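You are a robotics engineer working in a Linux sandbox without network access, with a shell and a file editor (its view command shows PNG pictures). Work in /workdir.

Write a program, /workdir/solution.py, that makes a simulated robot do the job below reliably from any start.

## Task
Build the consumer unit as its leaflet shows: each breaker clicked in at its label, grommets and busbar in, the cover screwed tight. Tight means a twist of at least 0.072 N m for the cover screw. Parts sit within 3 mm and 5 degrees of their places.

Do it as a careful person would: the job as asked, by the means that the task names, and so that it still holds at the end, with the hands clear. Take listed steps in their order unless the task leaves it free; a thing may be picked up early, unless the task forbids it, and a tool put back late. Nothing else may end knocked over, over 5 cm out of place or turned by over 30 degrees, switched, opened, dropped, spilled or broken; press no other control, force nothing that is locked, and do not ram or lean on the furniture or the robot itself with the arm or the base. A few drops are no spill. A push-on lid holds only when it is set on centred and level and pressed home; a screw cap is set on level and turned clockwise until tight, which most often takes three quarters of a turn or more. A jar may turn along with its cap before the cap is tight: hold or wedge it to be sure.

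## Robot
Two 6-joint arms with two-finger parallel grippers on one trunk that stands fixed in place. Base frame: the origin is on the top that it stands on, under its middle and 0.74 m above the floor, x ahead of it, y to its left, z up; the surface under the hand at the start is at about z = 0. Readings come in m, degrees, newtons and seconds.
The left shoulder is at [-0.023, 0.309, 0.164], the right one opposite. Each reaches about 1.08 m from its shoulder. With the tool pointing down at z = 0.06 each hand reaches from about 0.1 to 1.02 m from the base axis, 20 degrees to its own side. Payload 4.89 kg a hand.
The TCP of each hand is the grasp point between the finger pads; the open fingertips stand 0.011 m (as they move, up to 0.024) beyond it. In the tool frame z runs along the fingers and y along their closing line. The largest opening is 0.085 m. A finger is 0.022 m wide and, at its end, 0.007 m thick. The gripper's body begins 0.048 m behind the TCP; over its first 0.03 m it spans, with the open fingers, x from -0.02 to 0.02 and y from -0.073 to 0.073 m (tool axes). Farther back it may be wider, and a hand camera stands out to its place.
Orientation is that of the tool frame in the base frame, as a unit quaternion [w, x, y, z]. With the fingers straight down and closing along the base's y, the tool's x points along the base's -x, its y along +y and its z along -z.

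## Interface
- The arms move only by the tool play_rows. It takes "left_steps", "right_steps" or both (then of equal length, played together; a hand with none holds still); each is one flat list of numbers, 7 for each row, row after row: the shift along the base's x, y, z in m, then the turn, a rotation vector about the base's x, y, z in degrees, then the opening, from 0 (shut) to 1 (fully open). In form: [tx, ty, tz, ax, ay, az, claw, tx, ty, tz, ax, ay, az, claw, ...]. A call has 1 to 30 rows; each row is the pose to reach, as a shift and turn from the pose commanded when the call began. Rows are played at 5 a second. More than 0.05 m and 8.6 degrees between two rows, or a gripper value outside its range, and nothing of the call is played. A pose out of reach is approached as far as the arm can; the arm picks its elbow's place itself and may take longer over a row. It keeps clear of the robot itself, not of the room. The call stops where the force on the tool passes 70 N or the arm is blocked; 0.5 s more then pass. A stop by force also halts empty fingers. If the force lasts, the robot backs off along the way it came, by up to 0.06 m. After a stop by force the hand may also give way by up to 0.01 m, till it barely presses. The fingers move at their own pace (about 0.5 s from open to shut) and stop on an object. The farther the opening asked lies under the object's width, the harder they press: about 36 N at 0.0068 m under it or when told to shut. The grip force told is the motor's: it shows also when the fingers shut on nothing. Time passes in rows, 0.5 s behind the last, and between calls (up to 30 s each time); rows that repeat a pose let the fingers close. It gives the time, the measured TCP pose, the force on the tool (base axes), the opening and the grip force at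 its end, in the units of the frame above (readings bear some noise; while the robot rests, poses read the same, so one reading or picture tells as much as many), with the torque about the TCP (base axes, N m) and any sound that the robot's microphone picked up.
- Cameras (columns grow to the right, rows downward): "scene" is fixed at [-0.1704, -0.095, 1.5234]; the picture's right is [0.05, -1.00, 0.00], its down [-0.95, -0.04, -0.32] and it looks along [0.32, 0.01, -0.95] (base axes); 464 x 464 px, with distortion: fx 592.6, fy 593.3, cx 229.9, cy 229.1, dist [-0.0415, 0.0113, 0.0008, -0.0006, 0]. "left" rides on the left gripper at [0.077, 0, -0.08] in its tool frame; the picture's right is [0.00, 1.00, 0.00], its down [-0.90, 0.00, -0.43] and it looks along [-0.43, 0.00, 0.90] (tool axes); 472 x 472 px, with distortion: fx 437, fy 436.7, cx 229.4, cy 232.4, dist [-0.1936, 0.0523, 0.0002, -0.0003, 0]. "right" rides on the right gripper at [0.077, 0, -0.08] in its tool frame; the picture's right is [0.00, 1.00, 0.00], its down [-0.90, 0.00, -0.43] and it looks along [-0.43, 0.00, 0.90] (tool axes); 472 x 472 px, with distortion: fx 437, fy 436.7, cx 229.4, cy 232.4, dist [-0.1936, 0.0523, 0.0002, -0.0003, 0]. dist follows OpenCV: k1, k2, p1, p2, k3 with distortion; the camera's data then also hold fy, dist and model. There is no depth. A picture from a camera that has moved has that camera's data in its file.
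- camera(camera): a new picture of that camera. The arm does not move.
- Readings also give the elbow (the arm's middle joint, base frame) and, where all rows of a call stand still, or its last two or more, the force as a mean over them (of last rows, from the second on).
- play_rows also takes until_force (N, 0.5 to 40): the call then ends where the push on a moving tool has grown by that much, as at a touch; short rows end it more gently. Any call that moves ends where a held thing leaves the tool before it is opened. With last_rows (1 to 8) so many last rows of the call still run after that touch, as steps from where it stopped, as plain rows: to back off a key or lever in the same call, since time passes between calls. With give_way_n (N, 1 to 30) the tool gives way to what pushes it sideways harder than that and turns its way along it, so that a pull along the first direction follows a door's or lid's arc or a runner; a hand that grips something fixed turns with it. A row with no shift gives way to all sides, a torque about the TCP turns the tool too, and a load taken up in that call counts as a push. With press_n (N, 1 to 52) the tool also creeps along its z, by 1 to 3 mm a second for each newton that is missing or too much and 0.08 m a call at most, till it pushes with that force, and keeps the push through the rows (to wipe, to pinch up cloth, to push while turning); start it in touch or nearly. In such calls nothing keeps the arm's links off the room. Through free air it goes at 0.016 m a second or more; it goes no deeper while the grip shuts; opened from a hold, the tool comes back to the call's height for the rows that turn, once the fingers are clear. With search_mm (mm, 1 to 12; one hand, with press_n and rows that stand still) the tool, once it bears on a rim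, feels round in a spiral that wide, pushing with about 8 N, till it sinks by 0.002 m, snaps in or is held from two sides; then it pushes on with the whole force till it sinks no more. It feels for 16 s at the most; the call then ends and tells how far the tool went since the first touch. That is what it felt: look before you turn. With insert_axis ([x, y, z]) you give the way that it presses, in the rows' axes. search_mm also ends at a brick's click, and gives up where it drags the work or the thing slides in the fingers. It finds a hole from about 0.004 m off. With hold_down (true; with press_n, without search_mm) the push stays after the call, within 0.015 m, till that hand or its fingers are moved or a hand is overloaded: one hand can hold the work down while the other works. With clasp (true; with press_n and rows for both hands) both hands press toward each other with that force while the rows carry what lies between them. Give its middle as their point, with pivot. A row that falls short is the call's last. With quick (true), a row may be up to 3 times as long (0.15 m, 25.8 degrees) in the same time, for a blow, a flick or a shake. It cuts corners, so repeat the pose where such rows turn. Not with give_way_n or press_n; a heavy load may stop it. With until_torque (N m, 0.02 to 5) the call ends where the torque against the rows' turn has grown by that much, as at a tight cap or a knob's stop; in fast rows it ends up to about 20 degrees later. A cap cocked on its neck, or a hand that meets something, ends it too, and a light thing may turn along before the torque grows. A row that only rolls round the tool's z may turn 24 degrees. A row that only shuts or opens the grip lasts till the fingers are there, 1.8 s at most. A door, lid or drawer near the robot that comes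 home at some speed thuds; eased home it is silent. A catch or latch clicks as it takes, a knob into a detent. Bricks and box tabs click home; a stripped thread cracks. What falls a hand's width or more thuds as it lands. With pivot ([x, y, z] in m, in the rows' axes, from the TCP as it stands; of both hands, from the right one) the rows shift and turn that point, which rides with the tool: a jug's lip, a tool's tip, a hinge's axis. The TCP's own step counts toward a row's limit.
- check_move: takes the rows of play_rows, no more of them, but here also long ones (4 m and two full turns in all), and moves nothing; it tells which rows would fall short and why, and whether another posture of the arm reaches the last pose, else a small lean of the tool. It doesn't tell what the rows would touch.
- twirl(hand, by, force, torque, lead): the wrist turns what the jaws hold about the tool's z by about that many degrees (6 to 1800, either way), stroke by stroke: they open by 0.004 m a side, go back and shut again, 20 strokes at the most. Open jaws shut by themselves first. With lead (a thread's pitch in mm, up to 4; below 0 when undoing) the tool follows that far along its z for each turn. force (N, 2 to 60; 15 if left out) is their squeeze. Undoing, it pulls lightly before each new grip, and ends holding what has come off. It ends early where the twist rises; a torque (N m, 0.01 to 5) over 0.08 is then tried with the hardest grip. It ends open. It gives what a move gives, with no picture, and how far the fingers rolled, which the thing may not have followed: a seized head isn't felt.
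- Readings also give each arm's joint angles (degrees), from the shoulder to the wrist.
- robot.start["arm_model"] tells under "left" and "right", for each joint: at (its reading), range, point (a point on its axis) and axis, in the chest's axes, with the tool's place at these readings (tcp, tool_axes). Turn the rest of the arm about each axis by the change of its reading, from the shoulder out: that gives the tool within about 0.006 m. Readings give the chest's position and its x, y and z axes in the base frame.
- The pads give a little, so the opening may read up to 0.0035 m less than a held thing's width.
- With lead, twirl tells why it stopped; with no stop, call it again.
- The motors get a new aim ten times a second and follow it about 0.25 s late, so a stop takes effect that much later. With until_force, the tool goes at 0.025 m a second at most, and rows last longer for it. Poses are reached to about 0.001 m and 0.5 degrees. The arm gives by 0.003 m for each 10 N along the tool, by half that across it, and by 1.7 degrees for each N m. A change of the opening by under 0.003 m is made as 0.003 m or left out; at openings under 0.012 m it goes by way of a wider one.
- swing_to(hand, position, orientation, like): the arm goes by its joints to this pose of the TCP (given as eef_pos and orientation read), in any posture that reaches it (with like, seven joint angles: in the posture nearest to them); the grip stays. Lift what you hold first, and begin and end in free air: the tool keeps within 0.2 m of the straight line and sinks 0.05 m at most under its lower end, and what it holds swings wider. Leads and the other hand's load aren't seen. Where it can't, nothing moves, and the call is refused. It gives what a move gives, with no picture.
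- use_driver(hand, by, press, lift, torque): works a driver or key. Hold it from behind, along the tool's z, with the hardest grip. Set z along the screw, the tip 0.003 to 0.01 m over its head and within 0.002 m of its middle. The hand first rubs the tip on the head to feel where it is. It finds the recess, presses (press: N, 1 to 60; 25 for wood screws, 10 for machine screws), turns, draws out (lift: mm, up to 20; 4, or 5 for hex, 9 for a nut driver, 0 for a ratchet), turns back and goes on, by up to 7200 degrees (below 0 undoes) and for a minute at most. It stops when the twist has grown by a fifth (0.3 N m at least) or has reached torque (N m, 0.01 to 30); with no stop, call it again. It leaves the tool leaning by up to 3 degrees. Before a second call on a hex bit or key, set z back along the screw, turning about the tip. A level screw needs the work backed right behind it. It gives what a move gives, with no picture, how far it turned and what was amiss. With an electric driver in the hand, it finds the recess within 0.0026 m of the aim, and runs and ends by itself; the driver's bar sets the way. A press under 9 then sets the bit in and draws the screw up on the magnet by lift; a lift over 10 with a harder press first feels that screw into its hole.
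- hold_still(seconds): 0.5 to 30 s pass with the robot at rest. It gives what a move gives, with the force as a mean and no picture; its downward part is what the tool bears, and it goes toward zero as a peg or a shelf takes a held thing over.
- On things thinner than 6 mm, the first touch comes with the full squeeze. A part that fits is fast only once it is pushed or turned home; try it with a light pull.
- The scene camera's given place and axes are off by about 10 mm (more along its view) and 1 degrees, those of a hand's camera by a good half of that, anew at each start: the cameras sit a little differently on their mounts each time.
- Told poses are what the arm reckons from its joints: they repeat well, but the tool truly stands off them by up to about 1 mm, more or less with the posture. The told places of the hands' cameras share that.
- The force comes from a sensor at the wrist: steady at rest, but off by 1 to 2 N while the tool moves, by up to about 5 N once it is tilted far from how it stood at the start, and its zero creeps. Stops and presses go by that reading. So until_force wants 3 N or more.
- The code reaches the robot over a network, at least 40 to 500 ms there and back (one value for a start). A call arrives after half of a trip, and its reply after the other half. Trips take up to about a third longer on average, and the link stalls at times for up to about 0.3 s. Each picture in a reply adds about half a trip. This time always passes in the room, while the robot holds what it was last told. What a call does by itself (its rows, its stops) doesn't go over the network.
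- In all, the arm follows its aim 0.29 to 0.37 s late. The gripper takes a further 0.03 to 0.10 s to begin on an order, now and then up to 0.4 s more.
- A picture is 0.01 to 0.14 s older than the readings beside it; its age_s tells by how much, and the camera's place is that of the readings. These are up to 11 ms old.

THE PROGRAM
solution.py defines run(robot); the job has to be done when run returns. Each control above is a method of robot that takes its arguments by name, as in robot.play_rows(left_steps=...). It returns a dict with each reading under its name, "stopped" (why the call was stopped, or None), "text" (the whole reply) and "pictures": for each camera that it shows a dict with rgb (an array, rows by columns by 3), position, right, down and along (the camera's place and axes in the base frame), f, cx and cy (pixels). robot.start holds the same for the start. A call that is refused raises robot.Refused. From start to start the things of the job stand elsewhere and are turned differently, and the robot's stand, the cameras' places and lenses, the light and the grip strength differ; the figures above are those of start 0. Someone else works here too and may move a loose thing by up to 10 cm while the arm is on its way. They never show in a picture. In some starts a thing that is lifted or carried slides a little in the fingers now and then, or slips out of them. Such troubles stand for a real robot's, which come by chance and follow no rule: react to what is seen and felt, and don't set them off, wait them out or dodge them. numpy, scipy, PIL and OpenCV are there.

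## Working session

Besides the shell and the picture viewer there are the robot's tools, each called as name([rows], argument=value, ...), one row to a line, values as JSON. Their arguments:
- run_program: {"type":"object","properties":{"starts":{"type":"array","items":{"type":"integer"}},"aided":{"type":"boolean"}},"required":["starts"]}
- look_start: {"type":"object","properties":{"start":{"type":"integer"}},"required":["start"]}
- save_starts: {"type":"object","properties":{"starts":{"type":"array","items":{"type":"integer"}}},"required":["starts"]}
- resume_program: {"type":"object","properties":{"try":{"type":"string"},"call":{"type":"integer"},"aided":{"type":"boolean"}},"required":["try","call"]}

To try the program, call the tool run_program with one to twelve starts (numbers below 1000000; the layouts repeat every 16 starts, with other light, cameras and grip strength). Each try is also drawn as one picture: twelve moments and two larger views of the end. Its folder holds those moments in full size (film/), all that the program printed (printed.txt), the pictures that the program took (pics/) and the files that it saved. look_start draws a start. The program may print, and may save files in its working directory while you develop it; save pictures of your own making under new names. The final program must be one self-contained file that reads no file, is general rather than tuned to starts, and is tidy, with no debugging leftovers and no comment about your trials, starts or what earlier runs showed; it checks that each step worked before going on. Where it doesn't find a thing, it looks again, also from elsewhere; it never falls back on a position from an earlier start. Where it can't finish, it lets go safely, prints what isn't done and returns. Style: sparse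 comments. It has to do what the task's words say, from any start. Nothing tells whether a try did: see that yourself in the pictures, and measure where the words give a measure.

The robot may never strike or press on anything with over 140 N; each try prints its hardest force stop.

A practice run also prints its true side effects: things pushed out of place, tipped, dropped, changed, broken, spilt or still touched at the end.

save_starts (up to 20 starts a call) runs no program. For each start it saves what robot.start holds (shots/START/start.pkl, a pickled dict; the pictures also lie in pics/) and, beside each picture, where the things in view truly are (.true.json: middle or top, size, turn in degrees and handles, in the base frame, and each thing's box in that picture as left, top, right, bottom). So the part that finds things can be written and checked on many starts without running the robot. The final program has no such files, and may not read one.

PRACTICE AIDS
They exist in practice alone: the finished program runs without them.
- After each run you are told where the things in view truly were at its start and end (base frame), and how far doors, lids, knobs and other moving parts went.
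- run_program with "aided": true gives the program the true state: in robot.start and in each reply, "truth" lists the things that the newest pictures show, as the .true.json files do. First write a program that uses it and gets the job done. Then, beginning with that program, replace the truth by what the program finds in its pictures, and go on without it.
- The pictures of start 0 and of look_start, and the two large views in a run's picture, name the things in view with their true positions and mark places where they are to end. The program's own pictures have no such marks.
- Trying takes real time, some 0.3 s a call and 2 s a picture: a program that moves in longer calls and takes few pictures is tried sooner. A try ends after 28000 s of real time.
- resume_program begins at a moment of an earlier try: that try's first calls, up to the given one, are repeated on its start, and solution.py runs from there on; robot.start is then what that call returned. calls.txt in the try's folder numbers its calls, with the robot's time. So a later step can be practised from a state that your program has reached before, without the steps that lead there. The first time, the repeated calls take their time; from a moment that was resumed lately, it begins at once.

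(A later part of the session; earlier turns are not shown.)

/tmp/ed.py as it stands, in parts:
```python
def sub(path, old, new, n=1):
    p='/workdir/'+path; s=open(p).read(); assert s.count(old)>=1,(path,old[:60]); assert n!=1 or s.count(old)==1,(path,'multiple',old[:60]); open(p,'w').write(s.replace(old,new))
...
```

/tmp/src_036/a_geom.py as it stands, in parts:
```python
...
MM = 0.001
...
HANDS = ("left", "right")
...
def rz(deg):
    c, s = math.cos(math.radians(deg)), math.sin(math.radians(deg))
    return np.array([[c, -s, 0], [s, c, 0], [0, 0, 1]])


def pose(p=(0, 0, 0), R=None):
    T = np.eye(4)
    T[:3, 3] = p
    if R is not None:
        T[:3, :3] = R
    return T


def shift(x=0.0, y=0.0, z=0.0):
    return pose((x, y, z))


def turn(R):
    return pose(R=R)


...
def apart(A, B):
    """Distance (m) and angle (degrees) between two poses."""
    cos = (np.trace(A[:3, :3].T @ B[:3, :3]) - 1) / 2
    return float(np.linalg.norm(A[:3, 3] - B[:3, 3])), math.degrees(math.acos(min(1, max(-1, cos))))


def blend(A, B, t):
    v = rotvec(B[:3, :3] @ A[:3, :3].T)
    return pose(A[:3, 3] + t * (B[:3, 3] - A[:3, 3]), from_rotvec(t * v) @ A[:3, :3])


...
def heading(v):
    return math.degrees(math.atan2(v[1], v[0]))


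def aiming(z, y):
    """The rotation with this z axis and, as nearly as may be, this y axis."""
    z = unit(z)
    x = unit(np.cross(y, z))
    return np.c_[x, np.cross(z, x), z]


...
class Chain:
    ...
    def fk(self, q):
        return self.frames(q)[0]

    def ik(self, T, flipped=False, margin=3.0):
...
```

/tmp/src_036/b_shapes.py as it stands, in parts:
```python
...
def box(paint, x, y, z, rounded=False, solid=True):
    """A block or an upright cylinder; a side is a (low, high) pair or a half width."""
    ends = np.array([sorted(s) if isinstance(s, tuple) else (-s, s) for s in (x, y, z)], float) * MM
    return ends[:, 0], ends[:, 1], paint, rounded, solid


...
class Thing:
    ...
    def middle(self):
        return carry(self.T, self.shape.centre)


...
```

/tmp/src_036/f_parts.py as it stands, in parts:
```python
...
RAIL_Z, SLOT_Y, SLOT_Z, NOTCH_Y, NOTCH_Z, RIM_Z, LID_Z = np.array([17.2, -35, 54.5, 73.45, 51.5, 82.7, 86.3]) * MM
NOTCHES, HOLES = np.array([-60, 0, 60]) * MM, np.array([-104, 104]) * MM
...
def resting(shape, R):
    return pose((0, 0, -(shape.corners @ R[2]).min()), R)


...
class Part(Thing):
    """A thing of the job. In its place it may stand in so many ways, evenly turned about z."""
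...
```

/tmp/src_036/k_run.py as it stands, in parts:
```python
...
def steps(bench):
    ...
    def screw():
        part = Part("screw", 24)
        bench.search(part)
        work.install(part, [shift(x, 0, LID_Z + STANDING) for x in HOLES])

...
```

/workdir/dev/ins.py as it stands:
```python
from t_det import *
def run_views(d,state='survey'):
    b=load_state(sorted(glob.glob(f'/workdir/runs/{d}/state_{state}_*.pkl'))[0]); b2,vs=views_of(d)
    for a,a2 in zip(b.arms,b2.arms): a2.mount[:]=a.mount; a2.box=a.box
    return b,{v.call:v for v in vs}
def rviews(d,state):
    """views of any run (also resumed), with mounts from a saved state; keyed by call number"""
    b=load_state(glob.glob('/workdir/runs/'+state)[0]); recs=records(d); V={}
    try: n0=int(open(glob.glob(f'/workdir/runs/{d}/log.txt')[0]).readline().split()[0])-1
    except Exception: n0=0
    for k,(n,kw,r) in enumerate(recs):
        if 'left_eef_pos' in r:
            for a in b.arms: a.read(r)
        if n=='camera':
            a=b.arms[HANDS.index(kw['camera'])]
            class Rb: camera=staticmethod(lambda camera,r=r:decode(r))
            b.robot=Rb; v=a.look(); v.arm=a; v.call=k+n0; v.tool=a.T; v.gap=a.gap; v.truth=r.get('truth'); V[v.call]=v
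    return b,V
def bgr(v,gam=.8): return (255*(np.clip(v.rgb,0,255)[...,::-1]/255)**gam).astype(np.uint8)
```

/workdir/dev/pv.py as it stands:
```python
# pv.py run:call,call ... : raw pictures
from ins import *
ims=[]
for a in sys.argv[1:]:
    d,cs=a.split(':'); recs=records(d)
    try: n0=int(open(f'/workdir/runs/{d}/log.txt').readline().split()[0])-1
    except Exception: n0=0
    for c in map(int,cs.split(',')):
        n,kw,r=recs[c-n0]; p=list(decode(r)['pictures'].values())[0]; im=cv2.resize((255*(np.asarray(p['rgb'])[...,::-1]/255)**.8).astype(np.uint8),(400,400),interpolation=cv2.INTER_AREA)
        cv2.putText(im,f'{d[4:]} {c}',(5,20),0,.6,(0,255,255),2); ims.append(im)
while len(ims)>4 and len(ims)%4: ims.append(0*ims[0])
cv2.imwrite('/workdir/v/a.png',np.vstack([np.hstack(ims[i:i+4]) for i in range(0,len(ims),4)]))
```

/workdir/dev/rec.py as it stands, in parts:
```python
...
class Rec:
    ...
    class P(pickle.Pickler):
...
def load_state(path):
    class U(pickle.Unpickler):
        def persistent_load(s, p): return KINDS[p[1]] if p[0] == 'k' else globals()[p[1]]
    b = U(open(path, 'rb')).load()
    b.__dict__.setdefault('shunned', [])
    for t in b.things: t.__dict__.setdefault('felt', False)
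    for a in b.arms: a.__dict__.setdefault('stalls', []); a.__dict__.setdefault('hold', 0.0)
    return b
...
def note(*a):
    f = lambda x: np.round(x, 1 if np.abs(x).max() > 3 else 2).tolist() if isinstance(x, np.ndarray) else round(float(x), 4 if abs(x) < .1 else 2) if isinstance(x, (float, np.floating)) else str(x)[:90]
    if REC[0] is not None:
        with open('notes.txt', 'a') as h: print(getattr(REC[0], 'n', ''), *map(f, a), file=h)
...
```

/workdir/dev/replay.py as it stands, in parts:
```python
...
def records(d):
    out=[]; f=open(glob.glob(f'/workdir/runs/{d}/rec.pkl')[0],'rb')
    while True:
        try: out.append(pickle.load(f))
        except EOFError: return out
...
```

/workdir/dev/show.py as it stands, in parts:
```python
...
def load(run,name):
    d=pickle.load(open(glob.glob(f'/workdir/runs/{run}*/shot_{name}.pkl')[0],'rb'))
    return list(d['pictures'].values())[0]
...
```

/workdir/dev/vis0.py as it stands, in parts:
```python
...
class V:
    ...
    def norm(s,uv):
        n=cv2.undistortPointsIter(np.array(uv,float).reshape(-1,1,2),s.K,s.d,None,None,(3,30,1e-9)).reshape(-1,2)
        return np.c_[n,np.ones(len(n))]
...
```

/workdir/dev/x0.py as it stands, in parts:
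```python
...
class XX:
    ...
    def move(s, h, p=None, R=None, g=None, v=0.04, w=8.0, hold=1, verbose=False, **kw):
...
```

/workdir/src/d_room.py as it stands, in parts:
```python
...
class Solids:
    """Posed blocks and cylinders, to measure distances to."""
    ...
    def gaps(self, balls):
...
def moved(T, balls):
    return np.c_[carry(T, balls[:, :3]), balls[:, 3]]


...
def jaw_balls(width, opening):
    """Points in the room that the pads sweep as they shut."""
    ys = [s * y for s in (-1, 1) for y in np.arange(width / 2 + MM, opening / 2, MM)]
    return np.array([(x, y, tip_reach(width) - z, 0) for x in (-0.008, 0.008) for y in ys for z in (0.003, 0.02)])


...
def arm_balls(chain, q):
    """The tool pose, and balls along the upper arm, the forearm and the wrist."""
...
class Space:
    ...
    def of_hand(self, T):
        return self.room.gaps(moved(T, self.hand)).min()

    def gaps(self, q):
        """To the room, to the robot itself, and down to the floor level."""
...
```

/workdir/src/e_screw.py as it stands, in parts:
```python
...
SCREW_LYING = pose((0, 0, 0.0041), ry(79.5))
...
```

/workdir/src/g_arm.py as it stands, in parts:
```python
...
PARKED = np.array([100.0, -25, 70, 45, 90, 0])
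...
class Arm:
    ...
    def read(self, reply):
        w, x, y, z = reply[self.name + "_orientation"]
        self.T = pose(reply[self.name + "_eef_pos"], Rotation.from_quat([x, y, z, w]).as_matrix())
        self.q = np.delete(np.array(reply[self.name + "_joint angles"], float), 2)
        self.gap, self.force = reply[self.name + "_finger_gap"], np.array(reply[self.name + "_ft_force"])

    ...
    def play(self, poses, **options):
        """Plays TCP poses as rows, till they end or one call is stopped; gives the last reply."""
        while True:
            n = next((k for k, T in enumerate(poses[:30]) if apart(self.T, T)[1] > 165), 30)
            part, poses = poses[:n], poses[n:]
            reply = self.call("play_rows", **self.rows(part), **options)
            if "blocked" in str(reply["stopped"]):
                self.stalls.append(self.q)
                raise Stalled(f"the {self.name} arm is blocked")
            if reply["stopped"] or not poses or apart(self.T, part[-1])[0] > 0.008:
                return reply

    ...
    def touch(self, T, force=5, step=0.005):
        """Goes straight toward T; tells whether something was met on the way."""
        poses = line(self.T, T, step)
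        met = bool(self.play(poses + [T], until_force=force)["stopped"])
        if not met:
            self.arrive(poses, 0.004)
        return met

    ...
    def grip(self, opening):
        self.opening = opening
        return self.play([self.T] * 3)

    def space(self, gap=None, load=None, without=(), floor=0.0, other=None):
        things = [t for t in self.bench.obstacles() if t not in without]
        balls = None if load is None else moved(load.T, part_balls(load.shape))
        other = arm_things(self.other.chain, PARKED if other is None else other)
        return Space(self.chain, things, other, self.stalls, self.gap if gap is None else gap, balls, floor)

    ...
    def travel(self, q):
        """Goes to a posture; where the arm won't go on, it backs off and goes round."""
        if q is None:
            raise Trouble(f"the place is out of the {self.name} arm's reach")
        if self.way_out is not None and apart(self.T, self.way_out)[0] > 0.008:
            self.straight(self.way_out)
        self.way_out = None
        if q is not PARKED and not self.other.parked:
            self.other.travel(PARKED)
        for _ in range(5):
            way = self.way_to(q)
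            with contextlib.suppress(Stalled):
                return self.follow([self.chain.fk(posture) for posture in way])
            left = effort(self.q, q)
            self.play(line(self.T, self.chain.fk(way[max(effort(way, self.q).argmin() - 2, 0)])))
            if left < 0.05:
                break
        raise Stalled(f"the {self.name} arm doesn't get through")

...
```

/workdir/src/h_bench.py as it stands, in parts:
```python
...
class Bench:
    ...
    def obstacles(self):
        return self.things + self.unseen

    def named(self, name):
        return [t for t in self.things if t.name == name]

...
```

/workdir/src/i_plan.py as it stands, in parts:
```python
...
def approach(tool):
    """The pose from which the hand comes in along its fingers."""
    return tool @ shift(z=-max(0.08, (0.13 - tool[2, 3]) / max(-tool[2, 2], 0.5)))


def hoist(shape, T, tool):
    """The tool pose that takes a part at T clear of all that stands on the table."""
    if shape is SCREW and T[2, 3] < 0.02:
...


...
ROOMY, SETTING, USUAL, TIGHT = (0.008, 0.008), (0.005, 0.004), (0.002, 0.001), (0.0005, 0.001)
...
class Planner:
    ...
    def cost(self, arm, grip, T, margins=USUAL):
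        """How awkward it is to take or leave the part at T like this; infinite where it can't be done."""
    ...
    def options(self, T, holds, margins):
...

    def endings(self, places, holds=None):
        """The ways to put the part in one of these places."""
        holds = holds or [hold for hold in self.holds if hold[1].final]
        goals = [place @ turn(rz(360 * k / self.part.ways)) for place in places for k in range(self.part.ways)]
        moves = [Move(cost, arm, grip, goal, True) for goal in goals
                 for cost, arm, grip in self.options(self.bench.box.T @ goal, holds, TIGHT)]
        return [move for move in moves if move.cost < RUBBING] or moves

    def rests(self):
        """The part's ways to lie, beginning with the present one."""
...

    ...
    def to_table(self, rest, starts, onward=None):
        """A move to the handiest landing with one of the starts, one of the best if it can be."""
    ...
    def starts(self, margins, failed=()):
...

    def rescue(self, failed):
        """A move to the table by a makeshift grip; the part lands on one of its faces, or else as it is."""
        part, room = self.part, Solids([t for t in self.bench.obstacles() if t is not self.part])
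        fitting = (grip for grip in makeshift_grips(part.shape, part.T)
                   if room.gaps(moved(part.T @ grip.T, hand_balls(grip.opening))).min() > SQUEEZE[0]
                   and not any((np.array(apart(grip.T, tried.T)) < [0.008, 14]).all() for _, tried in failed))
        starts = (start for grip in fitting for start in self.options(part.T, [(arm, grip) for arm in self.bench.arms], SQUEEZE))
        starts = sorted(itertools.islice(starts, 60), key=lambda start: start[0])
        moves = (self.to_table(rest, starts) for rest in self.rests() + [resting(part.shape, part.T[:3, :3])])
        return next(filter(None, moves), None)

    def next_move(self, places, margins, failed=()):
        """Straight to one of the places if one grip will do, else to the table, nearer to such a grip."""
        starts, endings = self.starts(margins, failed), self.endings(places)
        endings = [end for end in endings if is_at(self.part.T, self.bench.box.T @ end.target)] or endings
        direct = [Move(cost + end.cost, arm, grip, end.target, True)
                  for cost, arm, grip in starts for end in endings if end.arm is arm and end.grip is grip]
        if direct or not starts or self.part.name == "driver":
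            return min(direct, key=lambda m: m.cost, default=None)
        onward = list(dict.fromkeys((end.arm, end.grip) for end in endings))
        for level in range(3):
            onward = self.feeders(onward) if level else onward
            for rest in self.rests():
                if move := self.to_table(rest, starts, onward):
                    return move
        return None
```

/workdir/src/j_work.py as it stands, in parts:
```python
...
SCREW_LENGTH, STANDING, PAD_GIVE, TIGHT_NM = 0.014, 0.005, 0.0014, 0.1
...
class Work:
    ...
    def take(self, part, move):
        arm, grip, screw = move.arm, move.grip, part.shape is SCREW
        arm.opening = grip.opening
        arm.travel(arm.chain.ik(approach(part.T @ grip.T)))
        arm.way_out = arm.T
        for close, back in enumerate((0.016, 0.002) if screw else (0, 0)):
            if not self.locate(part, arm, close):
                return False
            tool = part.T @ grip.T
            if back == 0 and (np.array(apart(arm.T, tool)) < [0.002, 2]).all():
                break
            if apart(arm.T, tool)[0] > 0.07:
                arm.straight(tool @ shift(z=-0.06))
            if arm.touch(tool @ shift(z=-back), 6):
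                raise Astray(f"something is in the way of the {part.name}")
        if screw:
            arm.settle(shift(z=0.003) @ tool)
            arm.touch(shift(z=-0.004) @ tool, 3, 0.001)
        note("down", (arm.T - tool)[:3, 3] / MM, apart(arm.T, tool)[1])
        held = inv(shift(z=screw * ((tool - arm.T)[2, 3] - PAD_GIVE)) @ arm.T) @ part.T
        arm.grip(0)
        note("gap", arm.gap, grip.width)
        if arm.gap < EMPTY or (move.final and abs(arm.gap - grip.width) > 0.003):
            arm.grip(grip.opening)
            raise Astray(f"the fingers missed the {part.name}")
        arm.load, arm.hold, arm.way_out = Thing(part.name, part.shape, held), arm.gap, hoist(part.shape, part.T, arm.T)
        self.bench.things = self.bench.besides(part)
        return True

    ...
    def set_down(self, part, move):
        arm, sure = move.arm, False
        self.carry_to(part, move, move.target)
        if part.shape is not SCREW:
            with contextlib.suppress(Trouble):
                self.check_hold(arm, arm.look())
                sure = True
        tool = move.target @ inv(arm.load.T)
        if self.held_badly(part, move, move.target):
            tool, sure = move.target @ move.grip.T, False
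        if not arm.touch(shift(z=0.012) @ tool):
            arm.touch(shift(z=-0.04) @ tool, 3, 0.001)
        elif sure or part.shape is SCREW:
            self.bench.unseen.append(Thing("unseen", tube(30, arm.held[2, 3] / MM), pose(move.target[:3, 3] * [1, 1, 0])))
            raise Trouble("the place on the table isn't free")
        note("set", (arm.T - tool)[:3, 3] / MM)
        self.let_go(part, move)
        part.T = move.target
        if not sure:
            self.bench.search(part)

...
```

```bash
cd /workdir/dev; export OMP_NUM_THREADS=1 OPENBLAS_NUM_THREADS=1; cat > t_x.py <<'E'
from ins import *
np.set_printoptions(suppress=True,precision=3,linewidth=170)
def why(b,part,arm,grip,T):
    tool=T@grip.T
    if tool[2,2]>-0.05: return 'up'
    sp=arm.space(grip.opening,without=[part])
    way=[arm.chain.ik(P,margin=5) for P in (tool,blend(tool,hoist(part.shape,T,tool),.025/apart(tool,hoist(part.shape,T,tool))[0]),hoist(part.shape,T,tool),approach(tool))]
    if any(q is None for q in way): return 'ik'+''.join('x' if q is None else '.' for q in way)
    if any(q[2]<18 or not 14<q[4]<166 for q in way): return 'sing'
    if np.ptp(way,axis=0).max()>70: return 'jump'
    g=np.array([sp.gaps(q) for q in way]).min(0)
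    def dist(t):
        return min(Solids([t]).gaps(np.r_[moved(arm.chain.fk(q),sp.hand),*arm_balls(arm.chain,q)[1:]]).min() for q in way)
    w=min([t for t in b.obstacles() if t is not part],key=dist)
    return f'{w.name[:5]}{g[0]*1000:.0f}(hand {sp.of_hand(tool)*1000:.1f} jaw {sp.room.gaps(moved(tool, jaw_balls(grip.width, grip.opening))).min()*1000:.1f})'+(f' rob{g[1]*1000:.0f}' if g[1]<.005 else '')+(f' fl{g[2]*1000:.0f}' if g[2]<0 else '')
if __name__=='__main__':
  b=load_state(glob.glob('/workdir/runs/040_start83/state_14*')[0])
  p=Part('screw',24); p.T=pickle.load(open('/tmp/T83.pkl','rb')); b.things.append(p)
  print([(t.name,t.middle.round(2).tolist()) for t in b.things if not getattr(t,'done',0)])
  g=[g for g in p.kind.grips if g.final][0]
  for a in b.arms:
    for k in range(24):
        T=b.box.T@shift(HOLES[1],0,LID_Z+STANDING)@turn(rz(15*k)); w=why(b,p,a,g,T)
        if not w.startswith('ik'): print(a.name,round(heading((T@g.T)[:3,2])),w)
E
python3 t_x.py; cp t_x.py t_why2.py; python3 pv.py 040_start83:404,406
```

```text
[('box', [0.36, 0.04, 0.04]), ('rack', [0.21, 0.13, 0.01]), ('holder', [0.22, 0.37, 0.01]), ('leaflet', [0.67, 0.1, 0.08]), ('block', [0.53, -0.26, 0.03]), ('driver', [0.53, -0.26, 0.12]), ('foreign', [0.64, -0.51, 0.04]), ('foreign', [0.33, 0.59, 0.04]), ('screw', [0.12, 0.32, 0.0])]
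left -90 sing
left -75 cover-20(hand -20.4 jaw 5.9) fl-22
left -15 rack-30(hand -13.1 jaw 5.9) rob-55 fl-23
left 0 cover-22(hand -8.4 jaw 5.9) rob-69 fl-13
left 30 blank-0(hand -0.2 jaw 5.9) rob-12
left 45 blank0(hand 0.4 jaw 5.9) rob-27
left 60 cover2(hand 2.4 jaw 5.9) rob-14
left 75 sing
left -180 leafl-102(hand -8.4 jaw 5.9)
left -165 leafl-116(hand -13.1 jaw 5.9)
left -150 leafl-97(hand -8.9 jaw 5.9)
left -135 leafl-44(hand -20.4 jaw 5.9)
left -120 cover-17(hand -17.1 jaw 5.9)
left -105 sing
right -90 oven -23(hand -23.5 jaw 5.9)
right -75 cover-20(hand -20.4 jaw 5.9) rob4
right -60 cover-17(hand -17.1 jaw 5.9) rob-14
right -45 box-20(hand -20.4 jaw 5.9) rob-23
right 0 cover-8(hand -8.4 jaw 5.9) rob-13 fl-19
right 90 sing
right 105 cover-2(hand 2.4 jaw 5.9)
right 120 unsee-70(hand 2.4 jaw 5.9)
right 135 drive-60(hand 0.4 jaw 5.9)
right 150 drive-40(hand -0.2 jaw 5.9)
right 165 unsee-47(hand -2.3 jaw 5.9)
right -180 leafl-97(hand -8.4 jaw 5.9)
right -165 leafl-116(hand -13.1 jaw 5.9)
right -150 leafl-97(hand -8.9 jaw 5.9)
right -135 leafl-67(hand -20.4 jaw 5.9)
right -120 cover-20(hand -17.1 jaw 5.9)
right -105 cover-20(hand -20.4 jaw 5.9)
```

```bash
cd /workdir/dev; export OMP_NUM_THREADS=1 OPENBLAS_NUM_THREADS=1; cat > t_holes.py <<'E'
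from ins import *
np.set_printoptions(suppress=True,precision=3,linewidth=170)
seen={}
for d in sorted(glob.glob('/workdir/runs/0[234]*_*'),reverse=True):
    s=int(d.split('start')[1]); f=glob.glob(d+'/state_13*')
    if not f or len(seen.setdefault(s%16,[]))>=int(sys.argv[1]): continue
    try: b=load_state(f[0])
    except Exception: continue
    seen[s%16].append(d)
    for a in b.arms: a.q=PARKED; a.stalls=[]
    out=[]
    for x in HOLES:
        p=Part('screw',24); p.T=pose([.12,.2,0])@SCREW_LYING; b.things.append(p); P=Planner(b,p)
        g=[g for g in p.kind.grips if g.final][0]; w=''
        for a in b.arms:
            ok=[]
            for k in range(72):
                T=b.box.T@shift(x,0,LID_Z+STANDING)@turn(rz(5*k)); c=P.cost(a,g,T,TIGHT)
                if c<np.inf: ok.append((round(heading((T@g.T)[:3,2]))%360,c))
            if ok: w+=f' {a.name[0]}:{len(ok)} {min(o[0] for o in ok)}..{max(o[0] for o in ok)} c{min(o[1] for o in ok):.1f}'
        out.append(w or ' NONE'); b.things.remove(p)
    print('%2d'%(s%16),d[14:],' | '.join(out),flush=True)
E
python3 t_holes.py 2 | sort -n
```

```text
 0 039_start80  l:4 255..270 c0.9 |  r:5 80..100 c0.9
 0 040_start96  l:4 255..270 c0.9 |  r:5 80..100 c0.9
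 1 036_start65  l:4 255..270 c0.9 |  r:5 85..105 c0.9
 1 040_start81  l:4 255..270 c0.9 |  r:6 80..105 c0.9
 2 030_start18  l:5 230..270 c0.9 |  r:5 85..105 c0.9
 2 040_start82  l:4 255..270 c0.9 |  r:6 80..105 c0.9
 3 028_start3  l:6 250..275 c0.9 |  r:2 95..100 c0.9
 3 040_start83  l:6 230..275 c0.9 |  r:2 95..100 c0.9
 4 036_start68  l:4 255..270 c0.9 |  r:6 80..105 c0.9
 4 040_start84  l:4 255..270 c0.9 |  r:6 80..105 c0.9
 5 028_start5  l:4 255..270 c0.9 |  r:6 80..105 c0.9
 5 036_start69  l:4 255..270 c0.9 |  r:6 80..105 c0.9
 6 028_start6  l:4 255..270 c0.9 |  r:6 80..105 c0.9
 6 040_start86  l:5 230..270 c0.9 |  r:6 80..105 c0.9
 7 030_start39  l:5 230..270 c0.9 |  r:4 85..100 c0.9
 7 040_start87  l:4 255..270 c0.9 |  r:5 80..100 c0.9
 8 022_start8  l:5 255..275 c0.9 |  r:3 95..105 c0.9
 8 029_start40  l:6 230..275 c0.9 |  r:3 95..105 c0.9
 9 034_start57  l:6 230..275 c0.9 |  r:3 95..105 c0.9
 9 039_start73  l:6 230..275 c0.9 |  r:3 95..105 c0.9
10 029_start42  l:5 230..270 c0.9 |  r:4 85..100 c0.9
10 034_start58  l:5 230..270 c0.9 |  r:4 85..100 c0.9
11 034_start59  l:4 255..270 c0.9 |  r:5 85..105 c0.9
11 039_start75  l:4 255..270 c0.9 |  r:5 85..105 c0.9
12 034_start60  l:4 255..270 c0.9 |  r:5 85..105 c0.9
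12 039_start76  l:4 255..270 c0.9 |  r:5 85..105 c0.9
13 034_start61  l:4 255..270 c0.9 |  r:6 80..105 c0.9
13 039_start77  l:4 255..270 c0.9 |  r:5 80..100 c0.9
14 034_start62  r:9 245..285 c0.9 |  r:6 85..110 c0.9
14 039_start78  r:9 245..285 c0.9 |  r:7 85..115 c0.9
15 034_start63  l:4 255..270 c0.9 |  r:5 85..105 c0.9
15 039_start79  l:4 255..270 c0.9 |  r:6 80..105 c0.9
```

```bash
cd /workdir/dev; export OMP_NUM_THREADS=1 OPENBLAS_NUM_THREADS=1; cat > t_x.py <<'E'
from ins import *
np.set_printoptions(suppress=True,precision=3,linewidth=170)
d='040_start96'
b=load_state(glob.glob(f'/workdir/runs/{d}/state_13*')[0]); R=records(d)
print(b.arms[0].chain.limits.T)
for c in (375,377,378,379,380,385,386,388,403,411,418,420,433,437):
    n,kw,r=R[c]
    if n!='play_rows': continue
    a=b.arms[HANDS.index(next(k[:-6] for k in kw if k.endswith('_steps')))]; a.read(r)
    sp=a.space(); T,upper,fore,wrist=arm_balls(a.chain,a.q)
    def near(B): 
        t=min(b.obstacles()+b.stands[:1],key=lambda t:Solids([t]).gaps(B).min()); return '%s %.0f z%.0f'%(t.name,Solids([t]).gaps(B).min()/MM,(B[:,2]-B[:,3]).min()/MM)
    print(c,a.name,a.q.round(1),(sp.gaps(a.q)/MM).round(1),'|',near(upper),'|',near(fore),'|',near(wrist),'|',near(moved(T,sp.hand)),'|',a.T[:3,3],str(r['stopped'])[:40])
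for t in b.named('foreign'): print(t.middle,t.shape.bounds,len(t.shape.lo))
E
python3 t_x.py; python3 pv.py 040_start96:366,384,387,419; grep -E "^(37[7-9]|380) " ../runs/040_start96/log.txt | cut -c1-400; tail -5 ../runs/040_start96/printed.txt
```

```text
[[-170.  -95.    2.  -66. -170. -175.]
 [ 170.  112.  164.  273.  170.  175.]]
375 left [-40.5 -24.  156.6 111.7 111.5 135.9] [ 9.7 13.  14.4] | foot 62 z75 | foreign 176 z235 | foreign 60 z140 | foreign 10 z14 | [0.188 0.47  0.041] None
377 left [-42.  -23.  158.8 115.3 112.4 134.6] [6.2 3.6 3.1] | foot 61 z74 | foreign 168 z222 | foreign 48 z129 | foreign 6 z3 | [0.178 0.471 0.029] None
378 left [-42.2 -23.5 158.9 114.9 112.5 134.4] [7.3 2.8 3.8] | foot 61 z74 | foreign 170 z223 | foreign 48 z129 | foreign 7 z4 | [0.177 0.47  0.03 ] None
379 left [-42.3 -23.7 158.8 114.6 112.5 134.3] [7.8 3.5 4.6] | foot 62 z75 | foreign 170 z223 | foreign 49 z130 | foreign 8 z5 | [0.177 0.471 0.031] None
380 left [-42.3 -23.  159.1 115.6 112.5 134.3] [5.9 1.5 1.9] | foot 61 z74 | foreign 168 z221 | foreign 46 z127 | foreign 6 z2 | [0.177 0.471 0.028] None
385 left [ -3.1   7.7 140.3  95.3 124.5 -23.3] [16.1 36.2 30.7] | foot 59 z72 | unseen 120 z201 | unseen 105 z88 | foreign 16 z31 | [0.226 0.432 0.052] None
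386 left [ -8.1   8.1 147.3 104.6 128.  -26.8] [-0.3 13.4  8.7] | foot 59 z72 | foreign 96 z176 | foreign 78 z66 | foreign -0 z9 | [0.196 0.455 0.031] None
388 left [ -9.2   7.8 148.7 107.1 129.1 -27.9] [-3.4  9.8  5.6] | foot 59 z72 | foreign 93 z174 | foreign 72 z64 | foreign -3 z6 | [0.192 0.46  0.027] stopped in row 4 (left hand): the force 
403 right [ 65.8  64.5  40.6 104.4  60.   88.1] [ 4.  -2.8  7.5] | foot 70 z89 | cover 144 z193 | foreign 62 z133 | foreign 4 z8 | [0.179 0.468 0.034] None
411 right [ 65.8  64.7  40.  103.7  60.  -91.9] [ 3.9 -2.6  8.4] | foot 70 z89 | cover 145 z194 | foreign 62 z134 | foreign 4 z8 | [0.179 0.469 0.035] None
418 left [ -7.4   8.7 146.5 104.1 127.8 -26.4] [ 0.9 18.   8.8] | foot 59 z72 | foreign 96 z176 | foreign 80 z66 | foreign 1 z9 | [0.2   0.453 0.03 ] None
420 left [ -8.    8.7 147.4 105.4 128.3 -26.9] [-2.5 14.1  6.5] | foot 59 z72 | foreign 94 z174 | foreign 77 z64 | foreign -2 z6 | [0.196 0.456 0.028] stopped in row 4 (left hand): the force 
433 left [-47.2 -23.6 158.5 112.2 110.4 -39.7] [-5.8  5.1  2.1] | foot 62 z75 | foreign 174 z225 | foreign 44 z128 | foreign -6 z2 | [0.173 0.469 0.029] None
437 left [-47.  -23.  158.8 113.1 110.5 -39.9] [-5.   3.6 -0.3] | foot 61 z74 | foreign 172 z222 | foreign 41 z125 | foreign -5 z-0 | [0.172 0.468 0.026] stopped in row 7 (left hand): the force 
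[ 0.63  -0.555  0.043] [[-0.047 -0.041  0.   ]
 [ 0.047  0.041  0.085]] 2
[0.327 0.536 0.043] [[-0.066 -0.092  0.   ]
 [ 0.066  0.092  0.085]] 2
377 993.3 play_rows left 5 {'until_force': 6} [0.1785, 0.4706, 0.0291] [0.2, -1.2, -1.0] 0.0264 
378 995.1 play_rows left 5 {} [0.1774, 0.4704, 0.0299] [0.1, -1.1, -0.9] 0.0264 
379 996.9 play_rows left 5 {} [0.1775, 0.471, 0.0309] [-0.6, -1.5, -0.6] 0.0264 
380 998.9 play_rows left 9 {'until_force': 3} [0.1772, 0.4709, 0.0281] [-0.2, -0.8, -1.1] 0.0264 Traceback (most recent call last):
  File "/workdir/dev/pv.py", line 9, in <module>
    n,kw,r=recs[c-n0]; p=list(decode(r)['pictures'].values())[0]; im=cv2.resize((255*(np.asarray(p['rgb'])[...,::-1]/255)**.8).astype(np.uint8),(400,400),interpolation=cv2.INTER_AREA)
                         ~~~~~~~~~~~~~~~~~~~~~~~~~~~~~~~~~~~~^^^
IndexError: list index out of range
```

View /workdir/v/a.png

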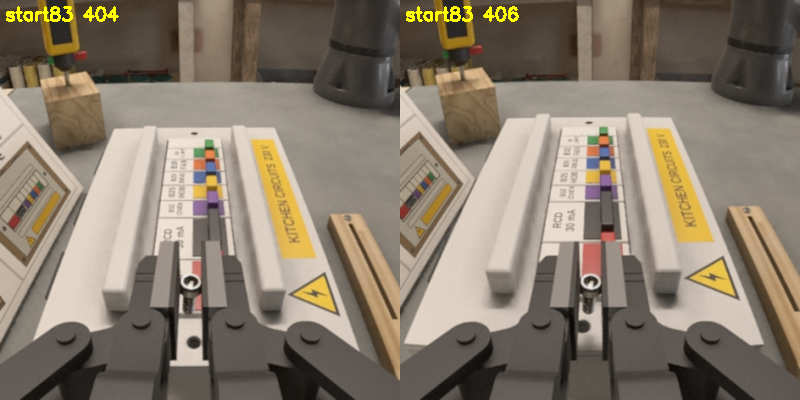

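```bash
cd /workdir/dev; export OMP_NUM_THREADS=1 OPENBLAS_NUM_THREADS=1; python3 pv.py 040_start96:368,373,384,387,393,396,419,426
```

```text
(no output)
```

View /workdir/v/a.png

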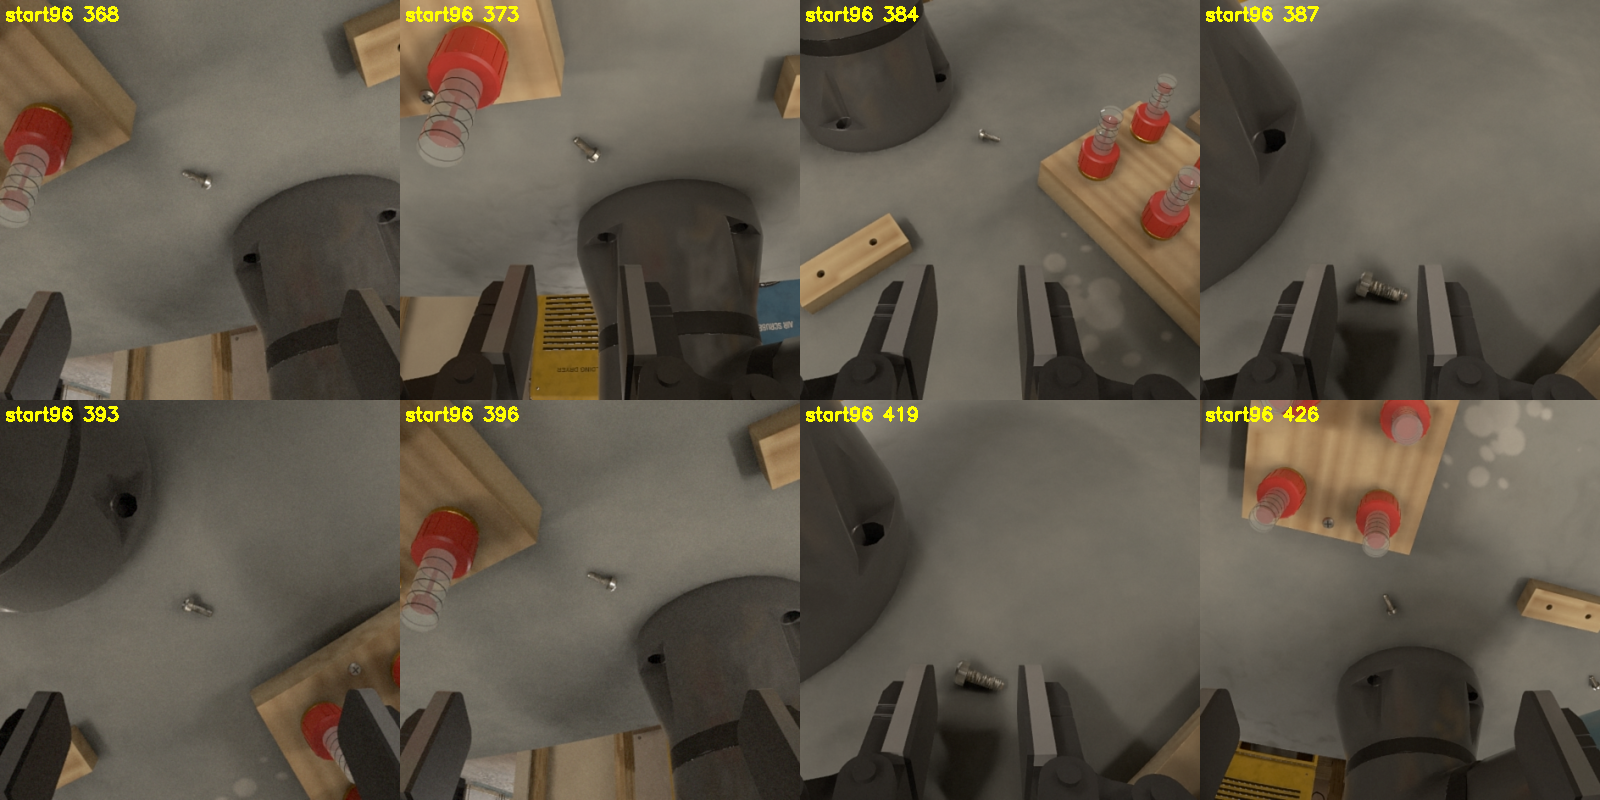

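```bash
cd /workdir; cp -r src /tmp/src_040; cat > /tmp/e.py <<'E'
exec(open('/tmp/ed.py').read())
P,W,K='src/i_plan.py','src/j_work.py','src/k_run.py'
sub(K,'Part("screw", 24)','Part("screw", 72)')
sub(P,'def endings(self, places, holds=None):','def endings(self, places, holds=None, margins=TIGHT):')
sub(P,'self.options(self.bench.box.T @ goal, holds, TIGHT)]','self.options(self.bench.box.T @ goal, holds, margins)]')
sub(P,'starts, endings = self.starts(margins, failed), self.endings(places)','starts, endings = self.starts(margins, failed), self.endings(places) or self.endings(places, margins=margins)')
sub(P,'the part lands on one of its faces, or else as it is."""','the part lands on one of its faces, topples onto one, or stays as it is."""')
sub(P,'''        moves = (self.to_table(rest, starts) for rest in self.rests() + [resting(part.shape, part.T[:3, :3])])
''','''        ups = [part.T[2, :3] + share * rest[2, :3] for share in (1.5, 0.7) for rest in self.rests()]
        tipped = [resting(part.shape, aiming(up, X + 0.1 * Y).T) for up in ups if np.linalg.norm(up) > 1]
        moves = (self.to_table(rest, starts) for rest in self.rests() + tipped + [resting(part.shape, part.T[:3, :3])])
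''')
sub(W,'''                sure = True
''','''                sure = move.grip in part.kind.grips
''')
sub(W,'''            if arm.touch(tool @ shift(z=-back), 6):''','''            if arm.touch(tool @ shift(z=-back), 6, 0.002 if screw and close else 0.005):''')
sub(W,'''            arm.touch(shift(z=-0.004) @ tool, 3, 0.001)
        note("down"''','''            with contextlib.suppress(Stalled):
                arm.touch(shift(z=-0.004) @ tool, 3, 0.001)
        note("down"''')
E
python3 /tmp/e.py; dev/mk.sh '040_start85/state_11*' 12; ls runs/040_start85/state_11*
```

```text
runs/040_start85/state_11_324.pkl
```

resume_program(try="040_start85", call=366, aided=true)

```text
start 85: the program ran to its end; ended at 1318 s after 111 calls; force stops 0; side effects: none; picture: runs/041_start85/film.png
truly, at the start (base frame, m): comb busbar middle [0.128, -0.077, 0.014], turned 109.0 degrees; cable grommet middle [0.129, 0.079, 0.015], turned 105.0 degrees; cable grommet middle [0.261, 0.14, 0.015], turned 22.0 degrees; cable grommet middle [0.178, 0.1, 0.015], turned -120.0 degrees; consumer unit cover middle [0.346, 0.303, 0.013], turned 106.0 degrees; main switch middle [0.446, -0.407, 0.018], turned 55.0 degrees; earth leakage breaker middle [0.159, -0.204, 0.018], turned -20.0 degrees; oven breaker middle [0.321, -0.326, 0.041], turned -88.0 degrees; hob breaker middle [0.285, -0.198, 0.041], turned -77.0 degrees; socket breaker middle [0.286, -0.407, 0.041], turned -103.0 degrees; fan breaker middle [0.256, -0.252, 0.041], turned -80.0 degrees; lighting breaker middle [0.415, -0.193, 0.041], turned -108.0 degrees; consumer unit leaflet middle [0.57, 0.082, 0.133], turned -88.0 degrees; electric cross screwdriver middle [0.522, -0.266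, 0.159], turned -94.0 degrees; way bar (green end pushed in: it drives in; red: o middle [0.518, -0.266, 0.108], slid to 0.005 (shut -0.005, open 0.005); electric cross screwdriver shaft middle [0.523, -0.266, 0.055], turned to 0.0 degrees (shut 0.0, open 360.0)
truly, at the end (base frame, m): comb busbar middle [0.32, -0.033, 0.068], turned 90.0 degrees; cable grommet middle [0.429, 0.045, 0.067], turned 90.0 degrees; cable grommet middle [0.429, -0.075, 0.067], turned 90.0 degrees; cable grommet middle [0.429, -0.015, 0.067], turned -91.0 degrees; consumer unit cover middle [0.346, 0.303, 0.013], turned 106.0 degrees; main switch middle [0.355, 0.057, 0.058], turned -90.0 degrees; earth leakage breaker middle [0.355, 0.021, 0.058], turned -90.0 degrees; oven breaker middle [0.355, -0.006, 0.058], turned -90.0 degrees; hob breaker middle [0.355, -0.024, 0.058], turned -90.0 degrees; socket breaker middle [0.355, -0.042, 0.058], turned -90.0 degrees; fan breaker middle [0.355, -0.06, 0.058], turned -90.0 degrees; lighting breaker middle [0.355, -0.078, 0.058], turned -90.0 degrees; blanking piece middle [0.355, -0.096, 0.053], turned 90.0 degrees; consumer unit leaflet middle [0.57, 0.082, 0.133], turned -88.0 degrees; electric cross screwdriver middle [0.522, -0.266, 0.159], turned -94.0 degrees; tool block middle [0.523, -0.266, 0.035], turned -94.0 degrees
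truly, parts that move: way bar (green end pushed in: it drives in; red: o slides from -5 (shut) to 5 (open) mm: 5 at the start, 5 to 5 on the way, 5 at the end; electric cross screwdriver shaft turns from 0 (shut) to 360 (open) degrees: 0 at the start, 0 to 0 on the way, 0 at the end
```

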